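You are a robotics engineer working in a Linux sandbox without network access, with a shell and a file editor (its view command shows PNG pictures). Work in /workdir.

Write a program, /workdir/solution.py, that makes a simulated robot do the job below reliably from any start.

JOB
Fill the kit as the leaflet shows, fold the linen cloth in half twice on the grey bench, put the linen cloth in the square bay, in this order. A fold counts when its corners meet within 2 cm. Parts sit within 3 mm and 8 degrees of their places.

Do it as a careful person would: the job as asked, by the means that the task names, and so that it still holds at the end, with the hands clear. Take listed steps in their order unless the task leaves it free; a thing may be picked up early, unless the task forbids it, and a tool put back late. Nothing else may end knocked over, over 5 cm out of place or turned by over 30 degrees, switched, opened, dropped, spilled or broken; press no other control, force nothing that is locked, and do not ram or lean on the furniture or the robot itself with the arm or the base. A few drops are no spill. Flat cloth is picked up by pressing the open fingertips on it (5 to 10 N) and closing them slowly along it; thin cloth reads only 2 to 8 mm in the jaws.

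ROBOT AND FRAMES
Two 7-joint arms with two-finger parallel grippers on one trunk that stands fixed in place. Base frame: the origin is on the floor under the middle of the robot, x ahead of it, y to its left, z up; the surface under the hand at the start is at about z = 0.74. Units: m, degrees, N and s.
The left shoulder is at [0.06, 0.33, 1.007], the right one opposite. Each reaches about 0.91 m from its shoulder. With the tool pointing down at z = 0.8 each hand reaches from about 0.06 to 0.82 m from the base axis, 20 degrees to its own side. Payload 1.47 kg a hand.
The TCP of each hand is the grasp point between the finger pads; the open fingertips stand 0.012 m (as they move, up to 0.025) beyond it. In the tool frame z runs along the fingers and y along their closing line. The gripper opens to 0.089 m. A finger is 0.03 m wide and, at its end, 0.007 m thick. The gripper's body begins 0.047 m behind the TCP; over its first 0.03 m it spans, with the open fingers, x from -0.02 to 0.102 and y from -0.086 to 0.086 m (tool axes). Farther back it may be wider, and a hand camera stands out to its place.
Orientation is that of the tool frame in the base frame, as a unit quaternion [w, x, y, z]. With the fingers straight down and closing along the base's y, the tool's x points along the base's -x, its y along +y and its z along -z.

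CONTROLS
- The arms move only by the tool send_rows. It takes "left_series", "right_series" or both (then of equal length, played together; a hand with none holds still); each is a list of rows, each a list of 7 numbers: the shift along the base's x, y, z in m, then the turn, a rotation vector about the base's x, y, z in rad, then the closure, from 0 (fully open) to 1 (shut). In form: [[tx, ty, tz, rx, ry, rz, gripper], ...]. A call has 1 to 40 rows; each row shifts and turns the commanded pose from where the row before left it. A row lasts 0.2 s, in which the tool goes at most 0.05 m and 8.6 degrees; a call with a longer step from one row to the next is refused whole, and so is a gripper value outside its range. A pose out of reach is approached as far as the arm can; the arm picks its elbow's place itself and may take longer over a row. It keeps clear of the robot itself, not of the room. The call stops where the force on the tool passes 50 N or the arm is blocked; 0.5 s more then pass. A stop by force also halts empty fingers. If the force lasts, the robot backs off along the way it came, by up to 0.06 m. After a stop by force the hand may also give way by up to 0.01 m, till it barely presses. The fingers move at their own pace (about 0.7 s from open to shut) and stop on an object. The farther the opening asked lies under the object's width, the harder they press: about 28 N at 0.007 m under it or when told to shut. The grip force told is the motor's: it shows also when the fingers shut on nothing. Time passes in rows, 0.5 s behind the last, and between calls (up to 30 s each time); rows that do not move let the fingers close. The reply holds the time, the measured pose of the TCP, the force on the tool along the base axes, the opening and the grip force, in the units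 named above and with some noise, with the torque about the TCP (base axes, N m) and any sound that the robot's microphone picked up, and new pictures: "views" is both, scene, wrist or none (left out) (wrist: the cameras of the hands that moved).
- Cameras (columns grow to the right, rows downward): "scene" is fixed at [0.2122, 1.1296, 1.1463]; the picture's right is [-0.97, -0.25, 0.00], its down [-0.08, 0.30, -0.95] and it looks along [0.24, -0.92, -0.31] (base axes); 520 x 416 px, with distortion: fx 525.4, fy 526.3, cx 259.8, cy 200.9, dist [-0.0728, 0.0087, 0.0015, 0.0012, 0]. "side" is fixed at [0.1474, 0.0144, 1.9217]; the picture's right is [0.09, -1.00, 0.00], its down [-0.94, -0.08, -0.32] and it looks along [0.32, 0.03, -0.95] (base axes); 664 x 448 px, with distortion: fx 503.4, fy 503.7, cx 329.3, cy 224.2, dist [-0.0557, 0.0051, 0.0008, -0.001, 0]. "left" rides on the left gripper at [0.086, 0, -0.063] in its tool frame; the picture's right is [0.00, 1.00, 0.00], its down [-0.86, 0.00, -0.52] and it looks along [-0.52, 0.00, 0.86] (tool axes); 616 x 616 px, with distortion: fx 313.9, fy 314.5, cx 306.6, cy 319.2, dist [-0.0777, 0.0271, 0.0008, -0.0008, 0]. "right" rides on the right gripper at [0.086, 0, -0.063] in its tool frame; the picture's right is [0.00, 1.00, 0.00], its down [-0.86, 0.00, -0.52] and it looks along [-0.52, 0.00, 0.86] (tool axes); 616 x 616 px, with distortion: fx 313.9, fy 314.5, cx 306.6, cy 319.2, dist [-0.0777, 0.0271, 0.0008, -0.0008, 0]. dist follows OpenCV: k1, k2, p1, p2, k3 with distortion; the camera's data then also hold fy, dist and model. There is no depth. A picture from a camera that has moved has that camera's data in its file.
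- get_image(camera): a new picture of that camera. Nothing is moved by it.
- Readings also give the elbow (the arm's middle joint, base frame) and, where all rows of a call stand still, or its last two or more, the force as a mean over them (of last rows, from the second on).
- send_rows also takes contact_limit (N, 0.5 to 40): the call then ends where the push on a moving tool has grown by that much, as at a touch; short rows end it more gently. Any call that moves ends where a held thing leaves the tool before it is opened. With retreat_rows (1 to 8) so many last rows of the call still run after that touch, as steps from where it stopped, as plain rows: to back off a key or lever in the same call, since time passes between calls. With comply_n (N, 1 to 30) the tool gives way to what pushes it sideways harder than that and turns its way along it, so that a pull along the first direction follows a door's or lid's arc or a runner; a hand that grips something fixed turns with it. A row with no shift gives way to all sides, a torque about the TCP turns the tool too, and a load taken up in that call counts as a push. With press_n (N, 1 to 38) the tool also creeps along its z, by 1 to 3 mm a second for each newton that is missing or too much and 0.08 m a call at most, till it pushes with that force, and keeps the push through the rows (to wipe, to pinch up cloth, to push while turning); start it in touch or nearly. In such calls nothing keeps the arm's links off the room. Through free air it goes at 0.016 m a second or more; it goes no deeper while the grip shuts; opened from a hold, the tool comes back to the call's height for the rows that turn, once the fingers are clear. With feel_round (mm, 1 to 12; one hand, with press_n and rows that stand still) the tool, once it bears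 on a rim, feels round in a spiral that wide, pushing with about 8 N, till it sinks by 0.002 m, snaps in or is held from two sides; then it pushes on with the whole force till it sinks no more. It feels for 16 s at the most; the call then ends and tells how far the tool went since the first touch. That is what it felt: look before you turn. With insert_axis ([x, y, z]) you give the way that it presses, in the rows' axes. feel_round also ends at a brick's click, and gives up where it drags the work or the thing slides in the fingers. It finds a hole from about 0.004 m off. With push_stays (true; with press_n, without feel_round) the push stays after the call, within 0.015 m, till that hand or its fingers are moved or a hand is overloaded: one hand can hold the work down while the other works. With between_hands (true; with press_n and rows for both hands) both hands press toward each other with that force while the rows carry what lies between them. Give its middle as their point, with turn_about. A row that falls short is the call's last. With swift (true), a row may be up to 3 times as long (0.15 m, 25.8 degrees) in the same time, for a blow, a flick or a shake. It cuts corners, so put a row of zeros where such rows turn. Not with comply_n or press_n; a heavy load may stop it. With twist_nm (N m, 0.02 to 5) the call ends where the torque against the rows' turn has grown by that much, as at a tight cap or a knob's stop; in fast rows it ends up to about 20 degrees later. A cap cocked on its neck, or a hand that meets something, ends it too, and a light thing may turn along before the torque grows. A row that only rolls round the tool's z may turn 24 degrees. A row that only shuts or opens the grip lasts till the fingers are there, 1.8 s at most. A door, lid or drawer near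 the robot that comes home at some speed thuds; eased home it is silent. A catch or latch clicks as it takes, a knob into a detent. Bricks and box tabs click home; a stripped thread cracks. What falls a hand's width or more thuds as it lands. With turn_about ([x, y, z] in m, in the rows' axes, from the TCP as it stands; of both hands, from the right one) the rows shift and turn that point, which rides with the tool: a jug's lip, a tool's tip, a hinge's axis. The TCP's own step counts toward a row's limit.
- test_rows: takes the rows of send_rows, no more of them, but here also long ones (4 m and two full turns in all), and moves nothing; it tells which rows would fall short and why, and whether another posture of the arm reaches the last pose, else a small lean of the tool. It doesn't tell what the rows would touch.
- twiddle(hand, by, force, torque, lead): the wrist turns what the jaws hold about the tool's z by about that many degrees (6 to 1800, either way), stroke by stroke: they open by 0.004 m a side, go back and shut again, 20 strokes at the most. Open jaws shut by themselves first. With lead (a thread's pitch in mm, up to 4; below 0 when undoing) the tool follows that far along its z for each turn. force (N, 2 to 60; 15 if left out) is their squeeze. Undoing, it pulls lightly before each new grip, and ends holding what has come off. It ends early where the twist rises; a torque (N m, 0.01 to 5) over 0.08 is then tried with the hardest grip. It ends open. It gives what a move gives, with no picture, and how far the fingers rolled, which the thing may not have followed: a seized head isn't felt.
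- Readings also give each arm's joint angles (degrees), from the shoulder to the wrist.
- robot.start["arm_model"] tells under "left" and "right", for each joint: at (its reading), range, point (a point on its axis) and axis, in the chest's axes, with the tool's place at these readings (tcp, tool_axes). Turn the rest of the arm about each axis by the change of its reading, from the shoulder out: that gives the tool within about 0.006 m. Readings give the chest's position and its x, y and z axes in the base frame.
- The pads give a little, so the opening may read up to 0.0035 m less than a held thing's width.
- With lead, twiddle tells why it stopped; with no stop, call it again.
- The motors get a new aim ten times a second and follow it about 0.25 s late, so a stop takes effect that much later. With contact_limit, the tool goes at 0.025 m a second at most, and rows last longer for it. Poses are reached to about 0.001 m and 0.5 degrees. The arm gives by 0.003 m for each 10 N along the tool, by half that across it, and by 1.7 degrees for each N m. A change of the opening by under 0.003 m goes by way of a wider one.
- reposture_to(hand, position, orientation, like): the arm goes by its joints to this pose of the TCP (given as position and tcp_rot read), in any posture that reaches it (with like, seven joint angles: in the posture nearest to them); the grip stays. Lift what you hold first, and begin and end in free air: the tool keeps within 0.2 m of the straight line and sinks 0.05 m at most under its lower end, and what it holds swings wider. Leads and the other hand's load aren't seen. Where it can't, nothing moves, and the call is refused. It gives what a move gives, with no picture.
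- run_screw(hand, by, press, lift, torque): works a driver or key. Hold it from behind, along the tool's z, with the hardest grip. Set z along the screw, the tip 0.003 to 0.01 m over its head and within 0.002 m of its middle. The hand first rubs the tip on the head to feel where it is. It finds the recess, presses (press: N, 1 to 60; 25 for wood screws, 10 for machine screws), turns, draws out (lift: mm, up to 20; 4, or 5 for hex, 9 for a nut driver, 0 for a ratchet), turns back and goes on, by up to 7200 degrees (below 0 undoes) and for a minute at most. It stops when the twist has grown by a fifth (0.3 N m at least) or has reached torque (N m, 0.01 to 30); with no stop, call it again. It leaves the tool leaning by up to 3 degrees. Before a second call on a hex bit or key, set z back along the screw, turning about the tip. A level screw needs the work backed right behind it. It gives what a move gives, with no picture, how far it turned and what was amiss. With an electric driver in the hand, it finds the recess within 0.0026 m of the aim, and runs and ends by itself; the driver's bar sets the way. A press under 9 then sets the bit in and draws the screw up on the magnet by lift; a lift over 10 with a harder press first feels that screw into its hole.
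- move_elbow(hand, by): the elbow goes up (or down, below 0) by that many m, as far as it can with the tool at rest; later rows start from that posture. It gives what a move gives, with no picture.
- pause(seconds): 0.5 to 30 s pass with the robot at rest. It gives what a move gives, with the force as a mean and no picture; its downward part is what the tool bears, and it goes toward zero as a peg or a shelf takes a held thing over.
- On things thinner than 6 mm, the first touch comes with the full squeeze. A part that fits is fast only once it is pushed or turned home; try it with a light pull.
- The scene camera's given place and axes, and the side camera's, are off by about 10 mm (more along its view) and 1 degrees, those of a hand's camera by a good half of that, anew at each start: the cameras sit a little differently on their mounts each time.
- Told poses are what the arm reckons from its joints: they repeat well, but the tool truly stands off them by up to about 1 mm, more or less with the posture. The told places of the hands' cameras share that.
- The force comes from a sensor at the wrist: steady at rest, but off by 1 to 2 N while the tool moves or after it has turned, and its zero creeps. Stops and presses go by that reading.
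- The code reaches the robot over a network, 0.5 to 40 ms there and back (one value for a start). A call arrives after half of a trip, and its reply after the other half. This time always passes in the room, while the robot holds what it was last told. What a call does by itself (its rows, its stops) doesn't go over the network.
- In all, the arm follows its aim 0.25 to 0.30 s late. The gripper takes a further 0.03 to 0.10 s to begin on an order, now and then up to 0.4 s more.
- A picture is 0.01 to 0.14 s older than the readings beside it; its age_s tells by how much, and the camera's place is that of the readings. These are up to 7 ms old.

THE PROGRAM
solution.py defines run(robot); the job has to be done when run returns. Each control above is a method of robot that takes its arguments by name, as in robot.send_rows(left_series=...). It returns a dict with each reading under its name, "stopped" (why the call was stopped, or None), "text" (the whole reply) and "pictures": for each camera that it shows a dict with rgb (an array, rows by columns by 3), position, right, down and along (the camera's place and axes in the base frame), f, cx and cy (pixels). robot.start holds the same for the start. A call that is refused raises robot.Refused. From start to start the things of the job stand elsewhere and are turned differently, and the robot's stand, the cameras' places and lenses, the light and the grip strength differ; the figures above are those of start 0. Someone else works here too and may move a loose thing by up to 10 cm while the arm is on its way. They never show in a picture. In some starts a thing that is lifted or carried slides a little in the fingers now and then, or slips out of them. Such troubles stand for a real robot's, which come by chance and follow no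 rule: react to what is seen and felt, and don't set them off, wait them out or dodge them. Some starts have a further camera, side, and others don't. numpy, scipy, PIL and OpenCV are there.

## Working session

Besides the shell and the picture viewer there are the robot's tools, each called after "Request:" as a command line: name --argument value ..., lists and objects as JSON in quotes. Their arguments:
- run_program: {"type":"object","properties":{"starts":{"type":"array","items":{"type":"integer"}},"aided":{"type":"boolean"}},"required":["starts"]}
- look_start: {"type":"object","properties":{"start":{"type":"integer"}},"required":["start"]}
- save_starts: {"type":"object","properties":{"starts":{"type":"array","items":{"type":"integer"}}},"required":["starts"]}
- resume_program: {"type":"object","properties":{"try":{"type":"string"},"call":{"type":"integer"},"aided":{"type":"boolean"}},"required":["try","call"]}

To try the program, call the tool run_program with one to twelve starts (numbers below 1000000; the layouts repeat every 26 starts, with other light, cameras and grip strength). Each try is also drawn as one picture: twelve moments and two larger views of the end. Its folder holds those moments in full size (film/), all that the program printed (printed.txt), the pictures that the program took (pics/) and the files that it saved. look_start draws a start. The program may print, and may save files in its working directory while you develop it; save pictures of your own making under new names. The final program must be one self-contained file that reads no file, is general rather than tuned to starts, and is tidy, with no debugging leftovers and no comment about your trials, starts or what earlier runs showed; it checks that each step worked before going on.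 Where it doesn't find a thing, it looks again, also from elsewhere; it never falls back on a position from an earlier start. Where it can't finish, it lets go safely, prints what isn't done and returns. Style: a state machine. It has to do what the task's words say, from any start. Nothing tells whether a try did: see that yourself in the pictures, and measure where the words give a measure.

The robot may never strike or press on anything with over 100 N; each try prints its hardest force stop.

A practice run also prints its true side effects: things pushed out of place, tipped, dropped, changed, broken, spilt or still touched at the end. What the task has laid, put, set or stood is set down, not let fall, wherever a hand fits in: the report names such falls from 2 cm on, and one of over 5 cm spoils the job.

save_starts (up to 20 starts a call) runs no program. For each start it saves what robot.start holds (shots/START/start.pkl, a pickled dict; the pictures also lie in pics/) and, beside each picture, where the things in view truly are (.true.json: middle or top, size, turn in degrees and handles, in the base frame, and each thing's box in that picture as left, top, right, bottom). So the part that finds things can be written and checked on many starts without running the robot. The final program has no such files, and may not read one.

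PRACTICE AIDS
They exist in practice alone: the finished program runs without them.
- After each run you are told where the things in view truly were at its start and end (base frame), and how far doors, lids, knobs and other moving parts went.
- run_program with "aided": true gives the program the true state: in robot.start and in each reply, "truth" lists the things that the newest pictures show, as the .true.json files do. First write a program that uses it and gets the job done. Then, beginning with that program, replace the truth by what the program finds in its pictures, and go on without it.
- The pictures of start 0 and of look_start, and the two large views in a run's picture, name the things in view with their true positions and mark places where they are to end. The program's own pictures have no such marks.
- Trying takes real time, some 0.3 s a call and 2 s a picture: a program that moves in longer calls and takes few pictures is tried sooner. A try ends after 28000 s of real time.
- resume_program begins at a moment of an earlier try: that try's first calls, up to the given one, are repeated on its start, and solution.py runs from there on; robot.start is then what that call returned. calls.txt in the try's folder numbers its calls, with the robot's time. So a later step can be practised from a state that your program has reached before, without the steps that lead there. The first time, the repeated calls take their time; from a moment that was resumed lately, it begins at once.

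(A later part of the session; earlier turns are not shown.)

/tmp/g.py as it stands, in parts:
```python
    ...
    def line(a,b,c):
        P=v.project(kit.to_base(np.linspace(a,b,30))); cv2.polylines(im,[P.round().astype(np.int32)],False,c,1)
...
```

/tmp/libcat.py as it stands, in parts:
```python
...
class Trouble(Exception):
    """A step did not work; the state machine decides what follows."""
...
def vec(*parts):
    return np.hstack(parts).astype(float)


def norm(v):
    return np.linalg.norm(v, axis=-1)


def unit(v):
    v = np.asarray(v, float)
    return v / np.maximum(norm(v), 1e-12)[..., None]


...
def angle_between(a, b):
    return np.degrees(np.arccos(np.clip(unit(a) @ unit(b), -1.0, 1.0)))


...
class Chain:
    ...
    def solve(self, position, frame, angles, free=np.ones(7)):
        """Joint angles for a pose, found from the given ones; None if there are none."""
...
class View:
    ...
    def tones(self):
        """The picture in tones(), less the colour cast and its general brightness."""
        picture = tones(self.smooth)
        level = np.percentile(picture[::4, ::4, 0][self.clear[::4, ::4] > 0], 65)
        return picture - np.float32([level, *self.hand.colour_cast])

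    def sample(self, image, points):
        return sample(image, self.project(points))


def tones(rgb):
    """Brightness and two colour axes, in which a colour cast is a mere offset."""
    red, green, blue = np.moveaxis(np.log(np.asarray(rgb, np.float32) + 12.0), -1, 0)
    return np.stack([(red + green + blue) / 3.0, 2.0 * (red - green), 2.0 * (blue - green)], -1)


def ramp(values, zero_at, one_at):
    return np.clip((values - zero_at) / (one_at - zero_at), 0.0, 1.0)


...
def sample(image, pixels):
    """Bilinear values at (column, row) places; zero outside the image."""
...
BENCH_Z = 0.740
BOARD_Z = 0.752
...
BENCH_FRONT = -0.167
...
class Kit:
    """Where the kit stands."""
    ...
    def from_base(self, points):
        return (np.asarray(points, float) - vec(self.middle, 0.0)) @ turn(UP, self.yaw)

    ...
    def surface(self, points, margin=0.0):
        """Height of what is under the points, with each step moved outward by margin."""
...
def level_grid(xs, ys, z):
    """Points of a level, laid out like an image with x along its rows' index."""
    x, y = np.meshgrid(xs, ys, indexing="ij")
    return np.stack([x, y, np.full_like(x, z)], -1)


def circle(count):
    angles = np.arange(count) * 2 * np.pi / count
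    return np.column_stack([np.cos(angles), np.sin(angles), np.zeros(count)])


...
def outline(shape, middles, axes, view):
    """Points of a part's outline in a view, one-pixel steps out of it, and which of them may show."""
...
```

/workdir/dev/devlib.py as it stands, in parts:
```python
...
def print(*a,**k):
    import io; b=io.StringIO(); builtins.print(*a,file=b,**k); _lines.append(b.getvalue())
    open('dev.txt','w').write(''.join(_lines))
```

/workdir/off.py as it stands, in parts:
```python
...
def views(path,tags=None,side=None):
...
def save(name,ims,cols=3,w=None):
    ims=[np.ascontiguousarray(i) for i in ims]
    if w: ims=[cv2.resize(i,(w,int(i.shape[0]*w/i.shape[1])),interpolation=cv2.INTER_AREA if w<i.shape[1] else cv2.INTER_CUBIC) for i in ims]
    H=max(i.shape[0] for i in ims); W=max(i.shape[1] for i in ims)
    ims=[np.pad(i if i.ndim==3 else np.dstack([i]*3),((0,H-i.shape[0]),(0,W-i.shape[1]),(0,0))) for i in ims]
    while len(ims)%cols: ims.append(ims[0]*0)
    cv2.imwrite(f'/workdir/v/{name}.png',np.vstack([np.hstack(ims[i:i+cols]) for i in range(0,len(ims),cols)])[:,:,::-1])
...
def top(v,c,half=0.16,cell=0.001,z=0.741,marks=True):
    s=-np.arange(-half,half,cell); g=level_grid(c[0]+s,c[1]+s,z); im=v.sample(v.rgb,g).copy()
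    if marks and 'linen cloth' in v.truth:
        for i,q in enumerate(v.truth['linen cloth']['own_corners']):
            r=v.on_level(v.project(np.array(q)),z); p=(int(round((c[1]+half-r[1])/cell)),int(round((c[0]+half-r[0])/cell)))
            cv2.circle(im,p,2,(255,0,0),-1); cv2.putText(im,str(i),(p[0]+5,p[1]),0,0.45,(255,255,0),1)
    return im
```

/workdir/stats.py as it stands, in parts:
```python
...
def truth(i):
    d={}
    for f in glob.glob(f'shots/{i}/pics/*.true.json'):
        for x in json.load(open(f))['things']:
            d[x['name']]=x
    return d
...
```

View /workdir/v/a.png

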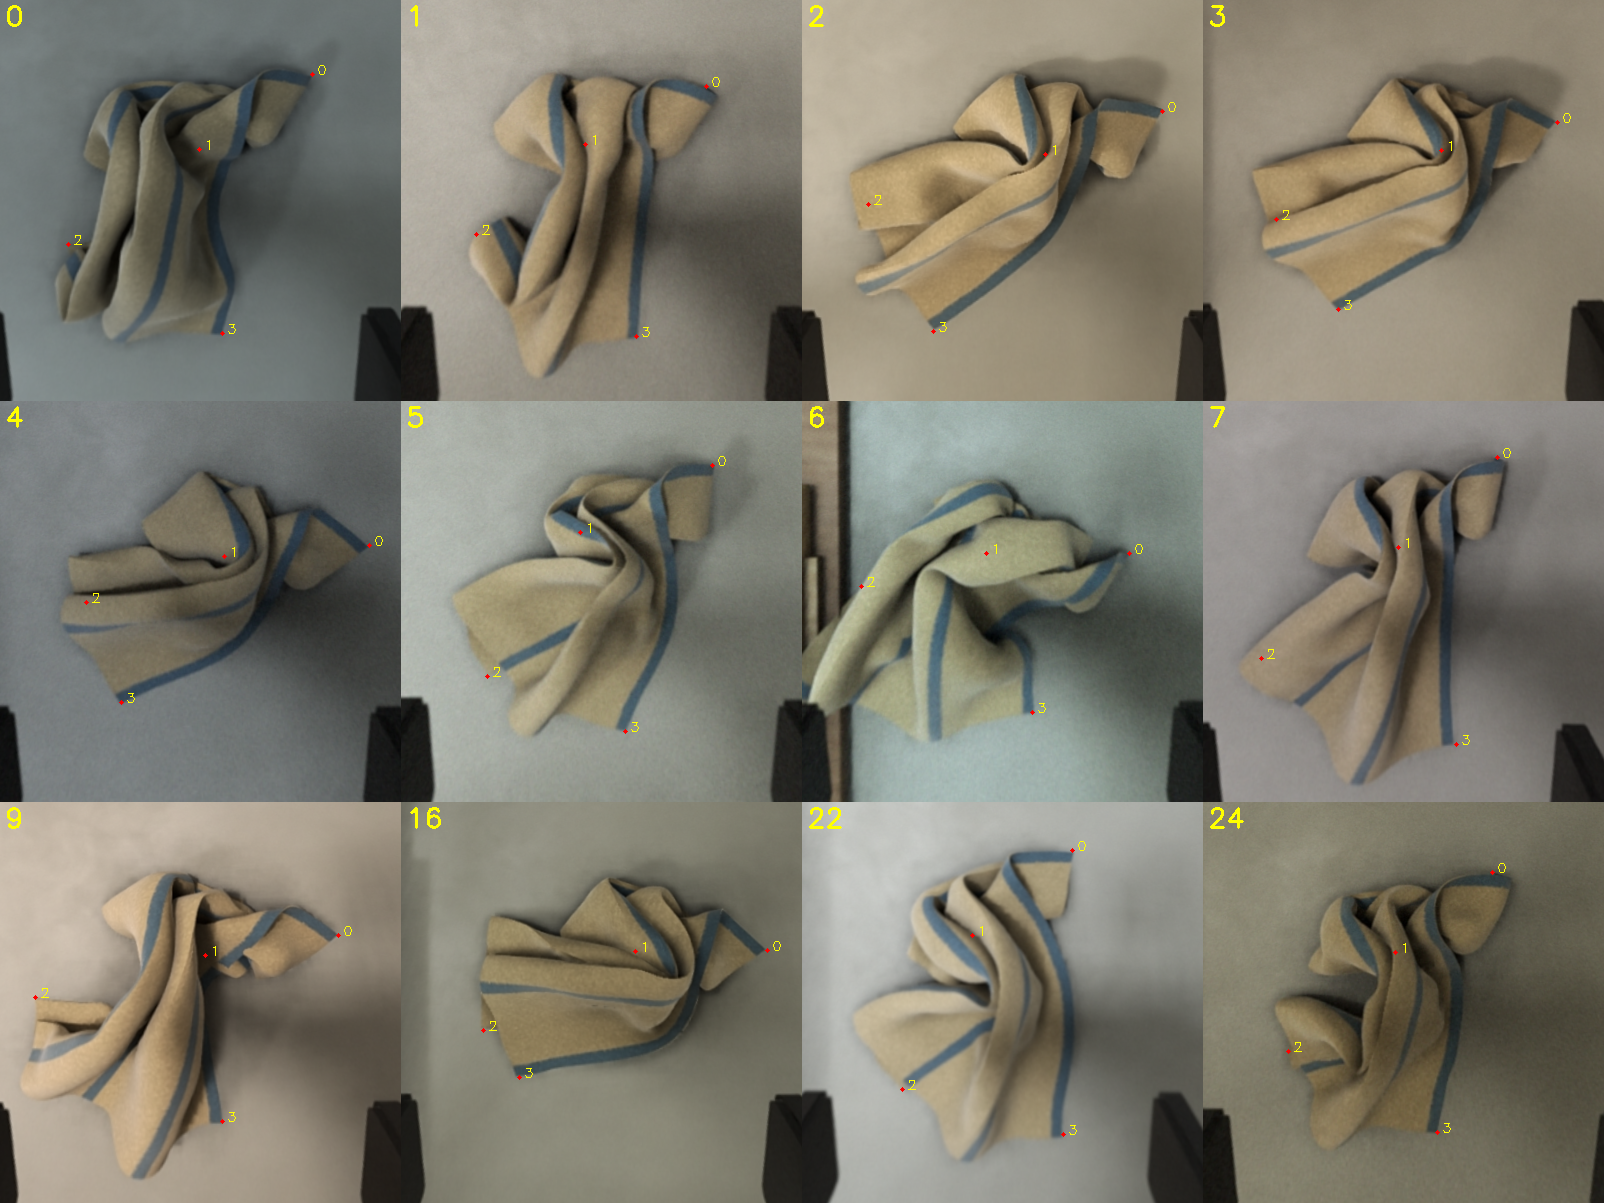

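```bash
cd /workdir && cat > /tmp/a.py <<'E'
from off import *
ims=[]
for s in (0,2,4,6,9,16):
    v=views(f'024_start{s}',['cloth'])[0]; K=np.array(views(f'024_start{s}')[0].truth['class kit']['centre'])
    c=K+[0.08,-0.36,0]; sx=-np.arange(-0.3,0.3,0.0015); g=level_grid(c[0]+sx,c[1]+sx,0.741)
    t=tones(v.sample(v.smooth,g)); ok=v.sample(v.clear,g)>0.99
    b=np.median(t[ok],0); d=t-b
    print(s,b)
    a=d[...,1:]@unit((0.35,-0.6)); x=d[...,1:]@unit((0.6,0.35))
    ims+=[v.sample(v.rgb,g),np.clip(128+a*200,0,255).astype(np.uint8)*ok]
    im=top(v,np.array(v.truth['linen cloth']['own_corners']).mean(0),0.05,marks=False); q=(tones(im)-b).reshape(-1,3)
    print('  tan',np.median(q[q[:,2]<-0.2],0),'blue',np.median(q[q[:,2]>0.2],0))
save('a',ims,4)
E
./py /tmp/a.py
```

```text
0 [ 4.8455 -0.1275 -0.0149]
  tan [-0.3325  0.1997 -0.3372] blue [-0.8841 -0.2842  0.2535]
2 [ 5.1031  0.1213 -0.2932]
  tan [-0.0645  0.1571 -0.3033] blue [-0.6207 -0.3674  0.2932]
4 [ 4.9536 -0.0719 -0.0092]
  tan [-0.0759  0.1923 -0.3294] blue [-0.5023 -0.3532  0.324 ]
6 [ 4.9179 -0.1696 -0.1065]
  tan [-0.0382  0.1696 -0.3361] blue [-0.4578 -0.3273  0.2946]
9 [ 5.0654  0.1375 -0.2146]
  tan [-0.4298  0.1955 -0.3336] blue [-0.7885 -0.3244  0.2848]
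16 [ 4.8001  0.0248 -0.2428]
  tan [-0.0543  0.2001 -0.3482] blue [-0.4399 -0.37    0.3129]
```

View /workdir/v/a.png

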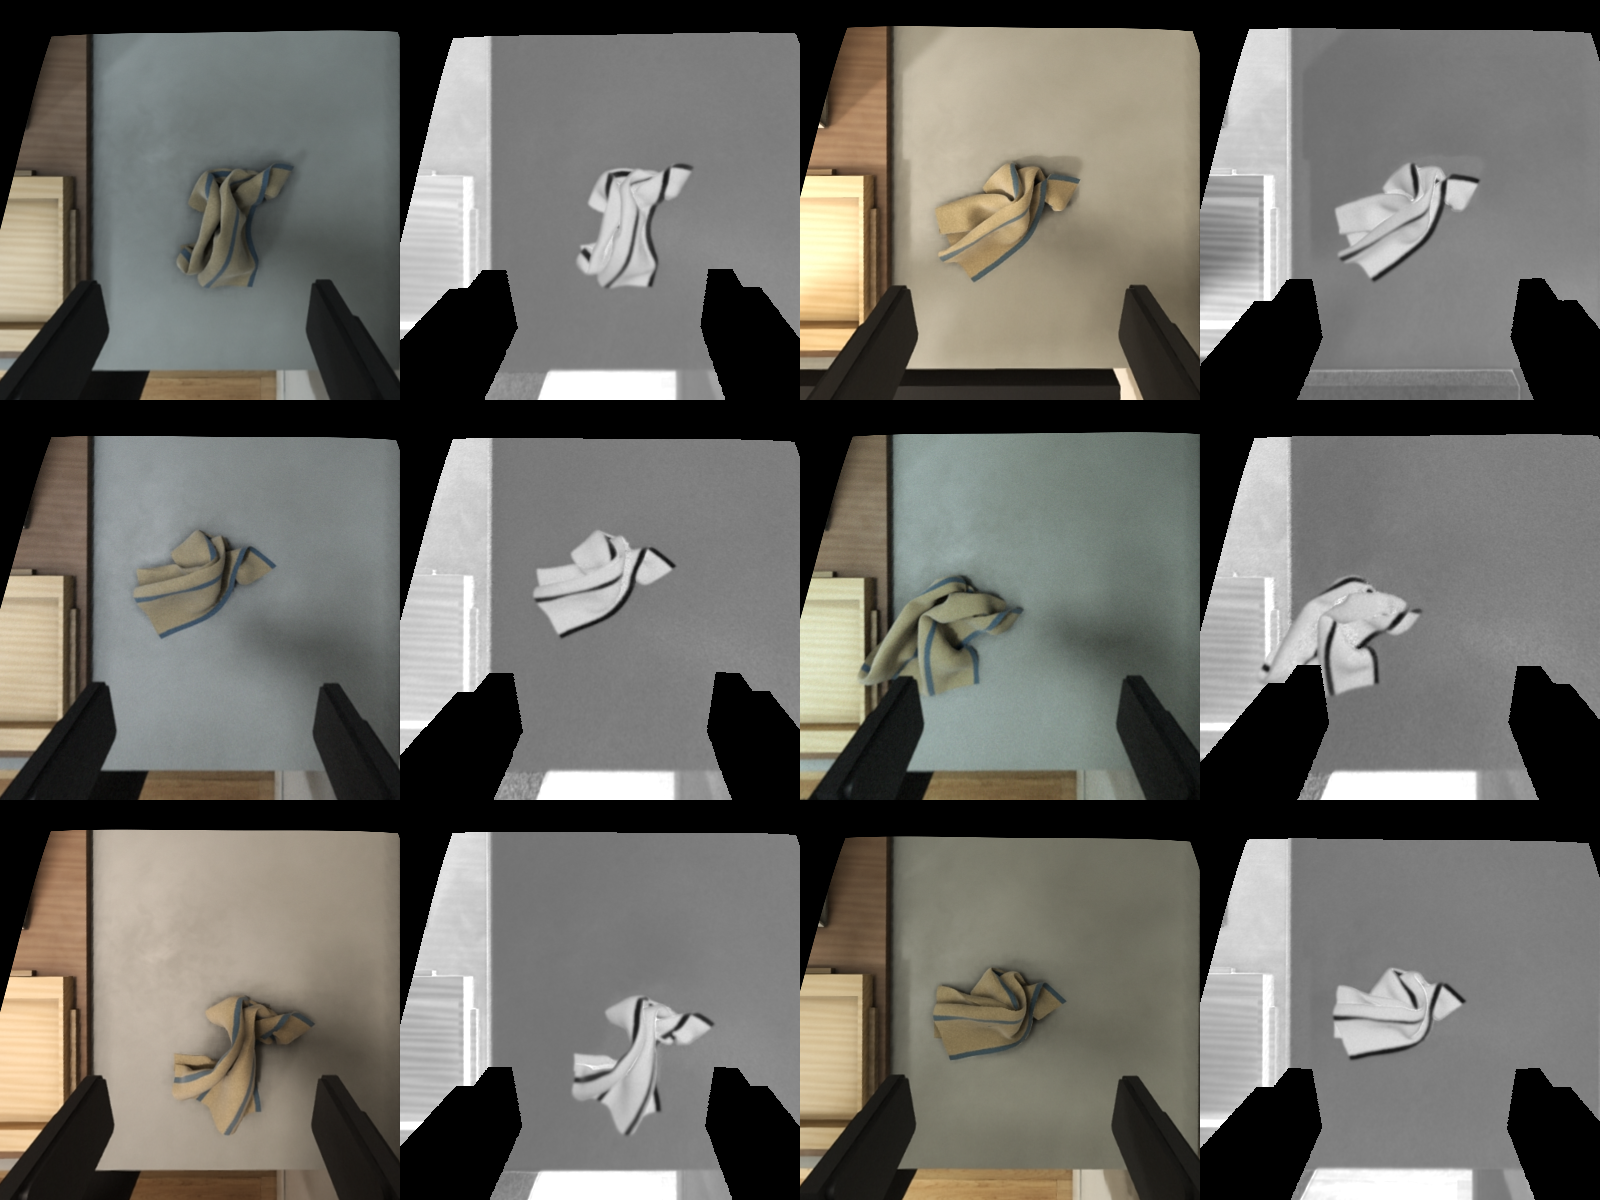

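```bash
cd /workdir && cat > src/h_cloth.py <<'E'
# --------------------------------------------------------------------------
# Seeing the cloth
# --------------------------------------------------------------------------

CLOTH_SIDE = 0.268
BENCH_END = -0.652
CELL = 0.001
TAN_HUE = (0.19, -0.335)
BLUE_HUE = (-0.34, 0.30)


@dataclass
class Corner:
    """A corner of the cloth's outline, with the directions of its two edges."""
    tip: np.ndarray
    edges: np.ndarray
    blue: np.ndarray  # for each edge, how much of it is lined by a stripe
    score: float

    @property
    def inward(self):
        return unit(self.edges.sum(0))

    @property
    def striped(self):
        return self.blue.max() > 0.7 and self.blue.min() < 0.5


class ClothMap:
    """The bench right of the kit as seen from above, put together from several views."""

    def __init__(self, views, kit):
        self.kit, self.origin = kit, vec(BENCH_FRONT, BENCH_END + 0.01)
        ground = level_grid(np.arange(BENCH_FRONT, 0.40, CELL), np.arange(self.origin[1], -0.10, CELL), 0.0)
        ground = kit.to_base(ground)
        ground[..., 2] = kit.surface(ground) + 0.001
        on_bench, on_board = ground[..., 2] < BOARD_Z, kit.surface(ground, 0.003) <= BOARD_Z
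        cloth, blue, shown = [], [], []
        for view in views:
            shown.append((view.sample(view.clear, ground) > 0.99) & on_board)
            hue = view.sample(view.tones, ground)[..., 1:]
            hue = hue - commonest(hue[shown[-1] & on_bench][::20])
            tan = ramp(hue @ unit(TAN_HUE) / norm(TAN_HUE), 0.25, 0.75)
            tan *= ramp(hue @ unit((0.335, 0.19)), np.where(kit.surface(ground, 0.012) > BENCH_Z, 0.16, 0.5), 0.08)
            blue.append(ramp(hue @ unit(BLUE_HUE) / norm(BLUE_HUE), 0.2, 0.6))
            cloth.append(cv2.morphologyEx(np.maximum(tan, blue[-1]), cv2.MORPH_CLOSE, disc(2)))
        looks = np.maximum(np.sum(shown, 0), 1)
        self.shown = np.any(shown, 0)
        self.cloth = np.float32(np.min(np.where(shown, cloth, 1.0), 0) * self.shown)
        self.doubt = np.float32(np.sum(np.where(shown, cloth, 0.0), 0) / looks - self.cloth)
        self.blue = np.float32(np.sum(np.where(shown, blue, 0.0), 0) / looks)
        mask = cv2.morphologyEx(np.uint8(self.cloth > 0.5), cv2.MORPH_OPEN, disc(1))
        contours = cv2.findContours(mask, cv2.RETR_EXTERNAL, cv2.CHAIN_APPROX_NONE)[0]
        contour = max(contours, key=cv2.contourArea, default=np.zeros((1, 1, 2), np.int32))
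        self.area = cv2.contourArea(contour) * CELL ** 2
        if self.area < 0.004:
            raise Trouble("the cloth does not show")
        self.mask = cv2.drawContours(np.zeros_like(mask), [contour], 0, 1, -1)
        self.outline = self.to_base(contour[:, 0])
        self.middle = self.to_base(np.argwhere(self.mask).mean(0)[::-1])

    def to_base(self, pixels):
        places = self.origin + CELL * np.asarray(pixels, float)[..., ::-1]
        return self.kit.to_base(np.concatenate([places, np.full_like(places[..., :1], BENCH_Z)], -1))

    def at(self, image, points):
        return sample(np.float32(image), ((self.kit.from_base(points)[..., :2] - self.origin) / CELL)[..., ::-1])

    @cached_property
    def corners(self):
        """The right-angled corners of the outline, the most clear-cut first."""
        closed = np.vstack([self.outline, self.outline[:1]])
        lengths = vec(0.0, np.cumsum(norm(np.diff(ndimage.gaussian_filter1d(closed, 1.5, 0), axis=0))))
        reach, found = np.arange(0.004, 0.0221, 0.001), []
        for here in np.arange(0.0, lengths[-1], 0.001):
            arms = np.stack([np.interp(here + np.outer((-1, 1), reach), lengths[:-1], axis, period=lengths[-1])
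                             for axis in self.outline.T], -1)
            middles = arms.mean(1)
            edges = unit(np.einsum("ijk,j->ik", arms, reach - reach.mean()))
            angle = angle_between(*edges)
            if abs(angle - 90.0) > 35.0:
                continue
            along = np.linalg.solve(np.column_stack([edges[0, :2], -edges[1, :2]]), (middles[1] - middles[0])[:2])
            tip = middles[0] + along[0] * edges[0]
            inward = unit(edges.sum(0))
            if self.at(self.mask, tip + 0.01 * inward) < 0.5:
                continue
            crooked = np.sqrt(np.mean(norm(np.cross(arms - middles[:, None], edges[:, None])) ** 2))
            blunt = norm(self.outline - tip).min()
            raised = self.at(self.doubt, tip + circle(16) * vec(0.003, 0.007, 0.011)[:, None, None]).mean()
            unseen = 1.0 - self.at(self.shown, tip + 0.01 * circle(8)).mean()
            flaws = vec((angle - 90.0) / 30.0, crooked / 0.001, blunt / 0.004, raised / 0.12, unseen / 0.2)
            blue = self.at(self.blue, tip + edges[:, None] * (reach + 0.002)[:, None] + 0.004 * edges[::-1, None]).mean(1)
            found.append(Corner(tip, edges, blue, float(np.exp(-0.5 * flaws @ flaws))))
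        corners = []
        for corner in sorted(found, key=lambda corner: -corner.score):
            if all(norm(corner.tip - other.tip) > 0.015 for other in corners):
                corners.append(corner)
        return corners


def disc(radius):
    return cv2.getStructuringElement(cv2.MORPH_ELLIPSE, (2 * radius + 1,) * 2)


def commonest(hues):
    """The bench's hue: the greyest of those that are frequent."""
    if len(hues) < 100:
        raise Trouble("the bench does not show")
    tries = hues[::len(hues) // 50]
    counts = np.sum(norm(hues - tries[:, None]) < 0.08, 1)
    frequent = tries[counts > 0.3 * counts.max()]
    best = frequent[norm(frequent - (0.05, -0.15)).argmin()]
    return np.median(hues[norm(hues - best) < 0.15], 0)


E
cat >> off.py <<'E'

def kit_of(run):
    for v in views(run):
        if 'class kit' in v.truth: return Kit(np.array(v.truth['class kit']['centre'][:2]),0.0)
def drawmap(m,v,half=0.16,cell=0.0008,text=''):
    c=m.middle; im=top(v,c,half,cell); f=lambda r:(int(round((c[1]+half-r[1])/cell)),int(round((c[0]+half-r[0])/cell)))
    for q in m.outline[::3]: cv2.circle(im,f(q),0,(0,255,0),-1)
    for k in m.corners:
        if k.score>0.1:
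            col=(0,255,255) if k.striped else (255,0,255)
            for e in k.edges: cv2.line(im,f(k.tip),f(k.tip+0.015*e),col,1)
            cv2.putText(im,f'{k.score*100:.0f}',f(k.tip-0.012*k.inward+[-0.004,0.008,0]),0,0.5,col,1)
    cv2.putText(im,text,(5,20),0,0.6,(255,255,0),2)
    return im
E
cat > /tmp/a.py <<'E'
from off import *
import time
ims=[]
for s in (0,1,2,3,4,5,6,7,9,16,22,24):
    r=f'024_start{s}'; V=views(r,['cloth']); t=time.time(); m=ClothMap(V[1:],kit_of(r)); m.corners
    ims.append(drawmap(m,V[2],0.14,0.0007,f'{s} {time.time()-t:.1f}'))
save('a',ims,4)
E
./py /tmp/a.py
```

```text
Traceback (most recent call last):
  File "/tmp/a.py", line 5, in <module>
    r=f'024_start{s}'; V=views(r,['cloth']); t=time.time(); m=ClothMap(V[1:],kit_of(r)); m.corners
                                                                                         ^^^^^^^^^
  File "/tmp/libcat.py", line 1368, in corners
    if self.at(self.mask, tip + 0.01 * inward) < 0.5:
       ~~~~~~~^^^^^^^^^^^^^^^^^^^^^^^^^^^^^^^^
  File "/tmp/libcat.py", line 1349, in at
    return sample(np.float32(image), ((self.kit.from_base(points)[..., :2] - self.origin) / CELL)[..., ::-1])
  File "/tmp/libcat.py", line 455, in sample
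    return values.reshape(-1, *image.shape[2:])[:len(flat)].reshape(*np.shape(pixels)[:-1], *image.shape[2:])
           ~~~~~~~~~~~~~~~~~~~~~~~~~~~~~~~~~~~~~~~~~~~~~~~~~~~~~~~~^^^^^^^^^^^^^^^^^^^^^^^^^^^^^^^^^^^^^^^^^^
TypeError: reshape() takes exactly 1 argument (0 given)
```

View /workdir/v/a.png

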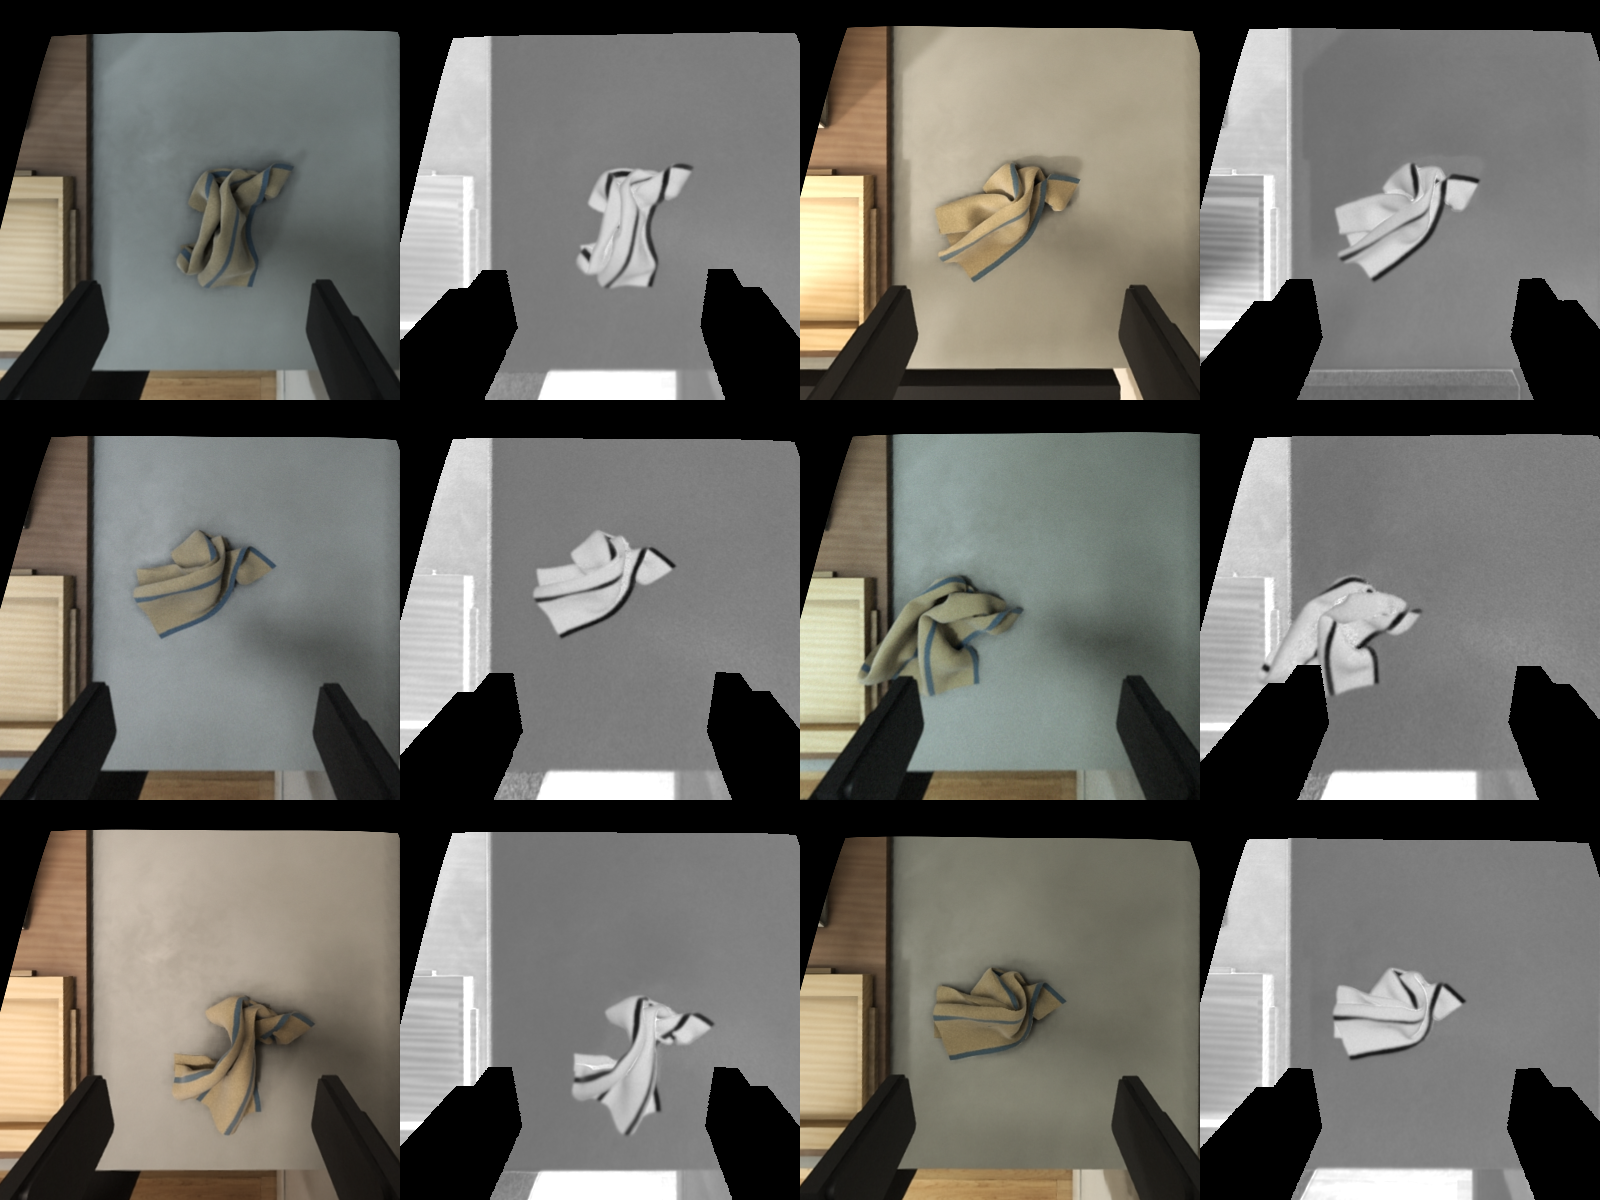

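```bash
cd /workdir && sed -i 's/\.reshape(\*np.shape(pixels)\[:-1\], \*image.shape\[2:\])/.reshape(np.shape(pixels)[:-1] + image.shape[2:])/' src/c_camera.py && ./py /tmp/a.py && echo ok
```

```text
ok
```

View /workdir/v/a.png

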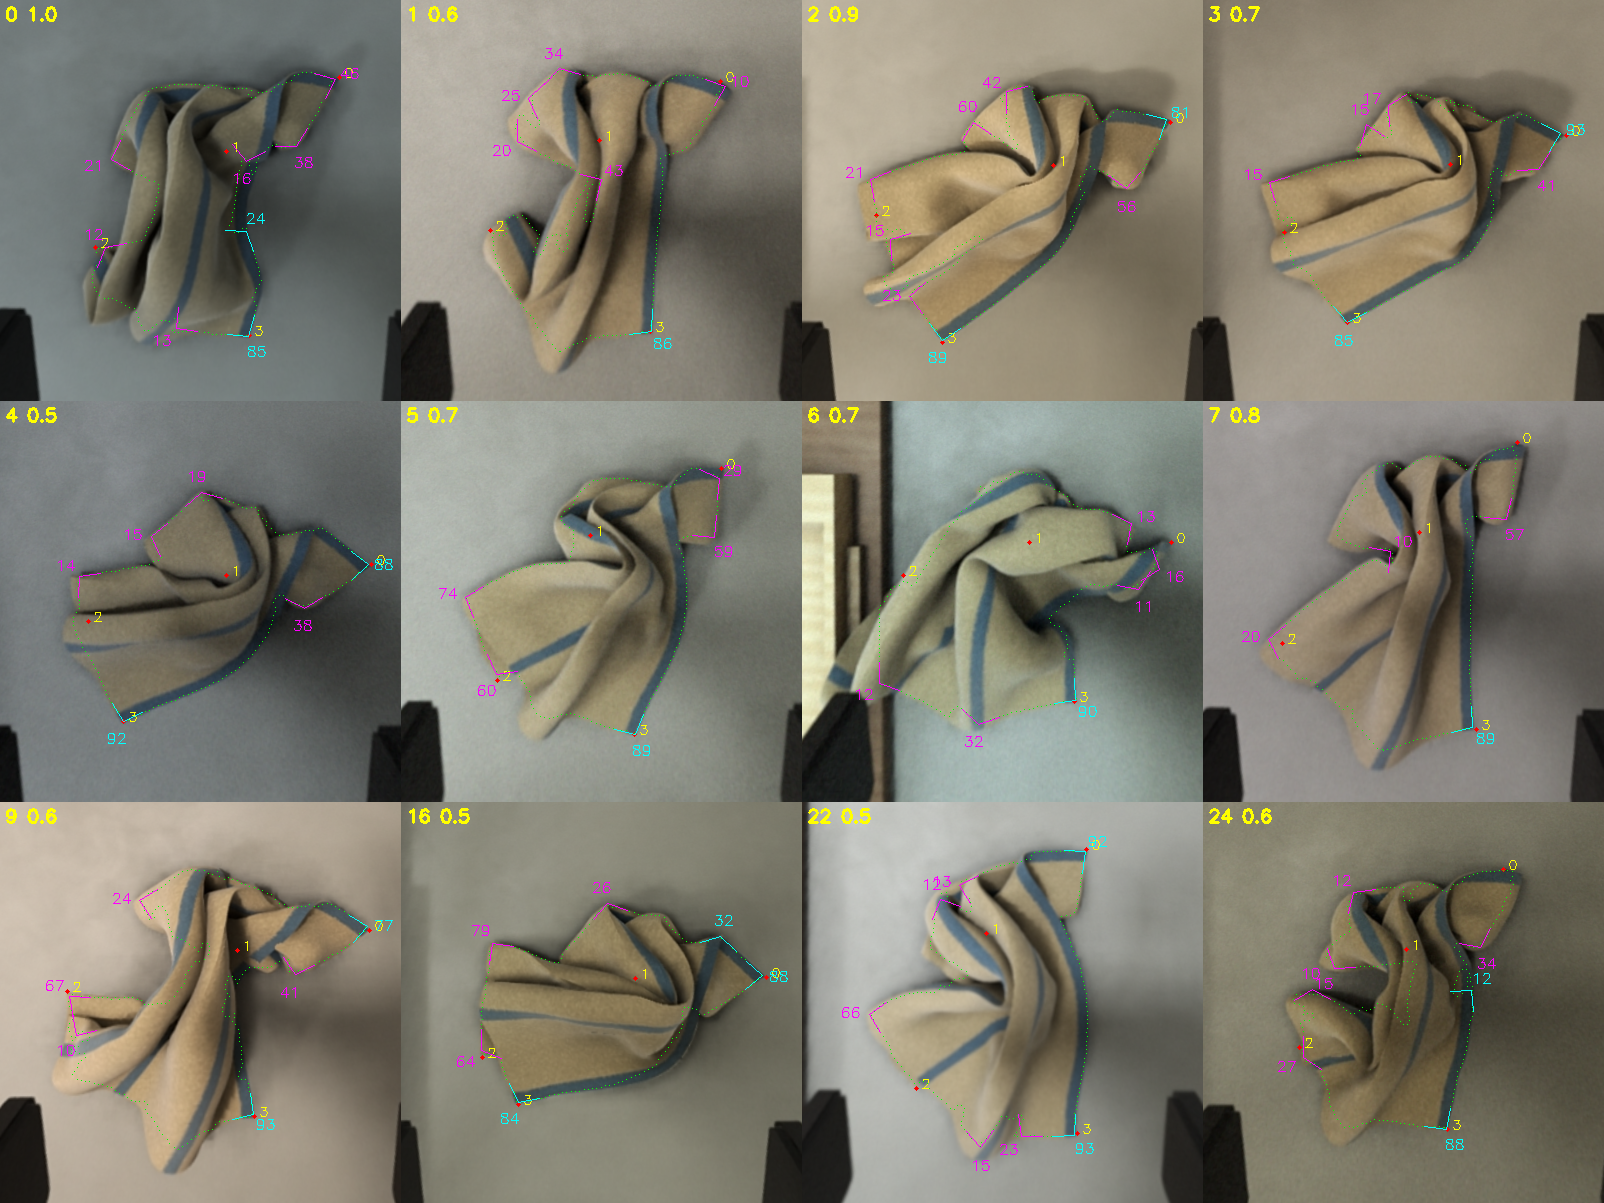

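```bash
cd /workdir && cat > /tmp/a.py <<'E'
from off import *
ims=[]
for s in (0,1,5,6,7,24):
    r=f'024_start{s}'; V=views(r,['cloth'])
    for v in V[1:]:
        c=np.array(v.truth['linen cloth']['own_corners'][0]); ims.append(top(v,c+[-0.02,0.02,0],0.05,0.0004))
save('a',ims,6)
E
./py /tmp/a.py
```

```text
(no output)
```

View /workdir/v/a.png

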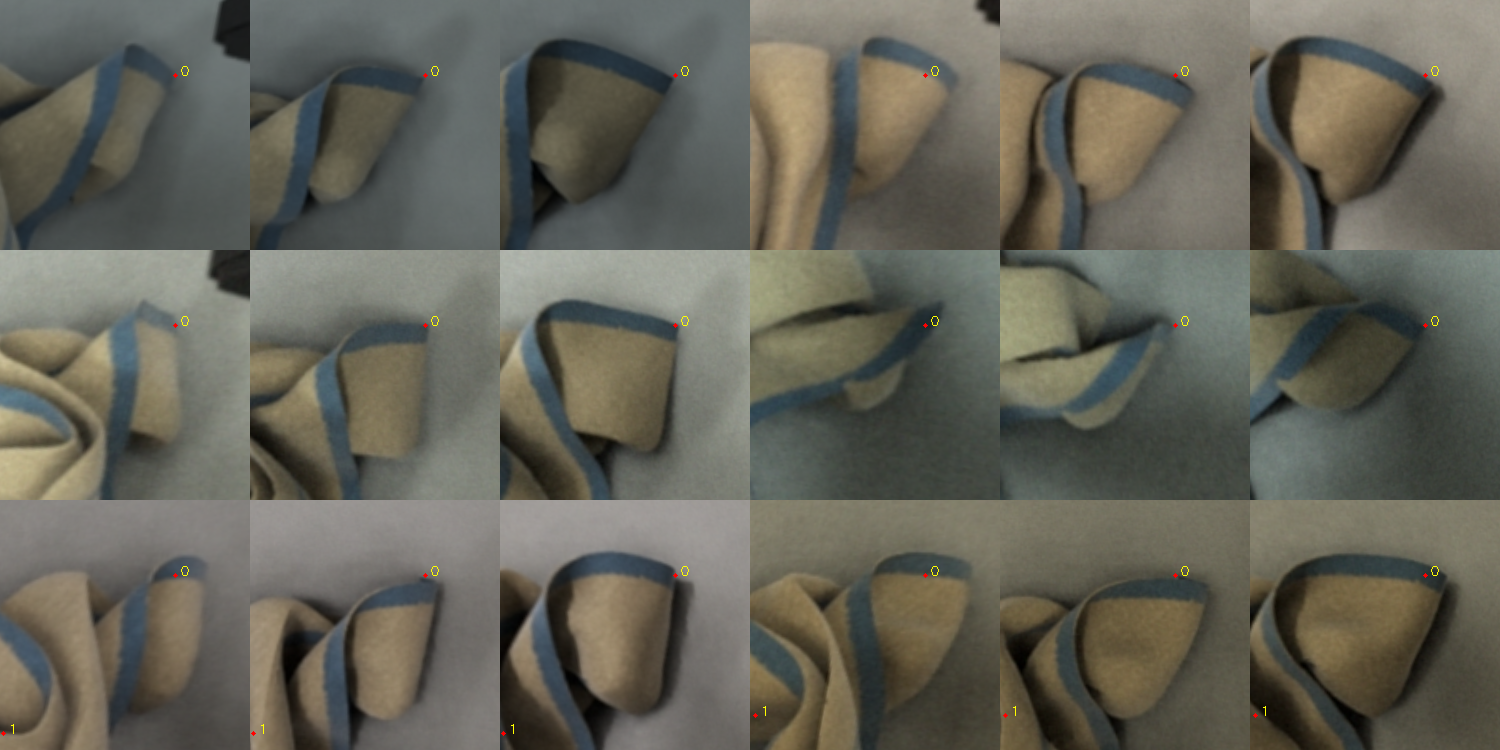

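```bash
cd /workdir && cut -c1-330 runs/023_start0/dev.txt; cut -c1-300 runs/022_start0/dev.txt; cat dev/e7.py | head -40; tail -5 runs/024_start0/calls.txt | cut -c1-200
```

```text
start [[0.361, -0.163, 0.753], [0.617, -0.215, 0.741], [0.574, -0.483, 0.741], [0.344, -0.396, 0.757]] 0.93 0.758 gaps ['01:262', '02:385', '03:234', '12:271', '13:328', '23:246']
ask 0.005 open 2.0 9.9 [ 0.566 -0.469  0.741]
4.7 0.1 [-0.009 -0.018 -0.01 ]
free [[0.371, -0.178, 0.753], [0.627, -0.231, 0.741], [0.583, -0.501, 0.741], [0.351, -0.412, 0.756]] 0.95 0.756 gaps ['01:262', '02:387', '03:235', '12:274', '13:330', '23:249']
ask 0.0035 open 3.5 0.1 [ 0.575 -0.488  0.741]
3.5 0.6 [-0.003  0.     0.005]
  ! 113.8 ['stopped in row 21 (right hand): the force on the tool passed its limit at 50 N (the readings are from after the stop); the commanded pose is now the measured one']
start [[0.361, -0.163, 0.753], [0.617, -0.215, 0.741], [0.574, -0.483, 0.741], [0.344, -0.396, 0.757]] 0.93 0.758 gaps ['01:262', '02:385', '03:234', '12:271', '13:328', '23:246']
flat [[0.361, -0.163, 0.753], [0.617, -0.215, 0.741], [0.574, -0.483, 0.741], [0.344, -0.396, 0.757]] 0.93 0.758 gaps ['01:262', '02:385', '03:234', '12:271', '13:328', '23:246']
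  pinch left 68 tip [ 0.488 -0.214  0.748] open 2.0 [-1.7  1.   7.5]
  pinch right 72 tip [ 0.462 -0.422  0.741] open 2.0 [-0.9  0.   6.7]
pinched [[0.376, -0.159, 0.748], [0.604, -0.211, 0.741], [0.558, -0.481, 0.741], [0.355, -0.4, 0.756]] 0.85 0.757 gaps ['01:234', '02:370', '03:242', '12:274', '13:313', '23:219']
hang [[0.522, -0.182, 0.775], [0.535, -0.21, 0.775], [0.503, -0.476, 0.794], [0.481, -0.419, 0.781]] 0.09 0.911 gaps ['01:31', '02:295', '03:241', '12:269', '13:216', '23:62']
[-1.2  0.4 -0.4] [-0.4 -0.9  0.9]
down [[0.478, -0.162, 0.741], [0.487, -0.199, 0.742], [0.443, -0.463, 0.741], [0.445, -0.405, 0.741]] 0.48 0.757 gaps ['01:38', '02:303', '03:245', '12:268', '13:210', '23:58']
fold1 [[0.493, -0.17, 0.741], [0.499, -0.207, 0.742], [0.441, -0.463, 0.741], [0.445, -0.404, 0.741]] 0.5 0.765 gaps ['01:37', '02:298', '03:239', '12:262', '13:204', '23:59']
def pinch2(b,pl,RL,pr,RR,g=0.6):
    tl=tip([*pl,ZT+0.003+0.015*abs(RL[2,0])],RL); tr=tip([*pr,ZT+0.003+0.015*abs(RR[2,0])],RR)
    b.both([(tl+[0,0,0.07],RL,g),(tl,RL,g)],[(tr+[0,0,0.07],RR,g),(tr,RR,g)],[20,4])
    rows=[[0,0,0,0,0,0,g]]*3+[[0,0,0,0,0,0,x] for x in np.linspace(g,1,8)]
    for h in ('left','right'):
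        rep=b.send(h,rows,press_n=7,insert_axis=[0,0,-1]); print(' pinch',h,rep['t'],rep[h+'_opening'],rep[h+'_position'],rep[h+'_contact_force'])
def tool_y(y,tilt):
    # closing axis y (horizontal), tilt toward the camera's side
    yaw=np.degrees(np.arctan2(-y[0],y[1])); return down(yaw,-tilt)
def run(robot):
    b=Cl(robot); t0=time.time()
    C=b.corners('s')
    D=[unit(unit((C[(i+1)%4]-C[i])[:2])+unit((C[i-1]-C[i])[:2])) for i in range(4)]
    RL=tool_y(D[1],30); RR=tool_y(D[2],0); print(RL,RR)
    if RR[0,0]<0: RR=tool_y(-D[2],0)
    pinch2(b,C[1,:2]+0.014*D[1],RL,C[2,:2]+0.014*D[2],RR); C=b.corners('pinched'); b.J()
    for h,i in (('left',1),('right',2)): print(b.R(h).T@(C[i]-b.pos(h))-[0,0,0.025])
    # bring the cloth square and clear of the front edge
    l0=b.pos('left')+0.025*RL[:,2]; r0=b.pos('right')+0.025*RR[:,2]; w=np.linalg.norm(l0-r0); print('w',w)
    l1=np.array([0.66,-0.17,0.76]); r1=l1-[0,w,0]
    b.both([(tip(l0+[0,0,0.015],RL),),(tip(l1,RL),)],[(tip(r0+[0,0,0.015],RR),),(tip(r1,RR),)],[2,8]); C=b.corners('dragged')
    print('rt',time.time()-t0)
    wl=[];wr=[]
    for s,z in ((0.25,0.07),(0.5,0.10),(0.75,0.07),(0.92,0.035),(1.0,0.015)):
        wl.append((tip([*(l1+(C[0]-l1)*s)[:2],ZT+z+0.005],RL),)); wr.append((tip([*(r1+(C[3]-r1)*s)[:2],ZT+z],RR),))
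    b.both(wl,wr,[4,3,3,3,3]); b.corners('over'); b.pic('right'); b.pic('left')
    b.both([(None,None,0.6),(None,),(b.pos('left')+[0,0,0.08],)],[(None,None,0.6),(None,),(b.pos('right')+[0,0,0.08],)],[2,2,4]); b.corners('free')
    b.go('left',([0.42,0.05,1.0],None)); b.look(z=0.90); print('rt',time.time()-t0)
20 34.7 s pause
21 34.7 s get_image
22 37.8 s send_rows
23 38.8 s pause
24 38.8 s get_image
```

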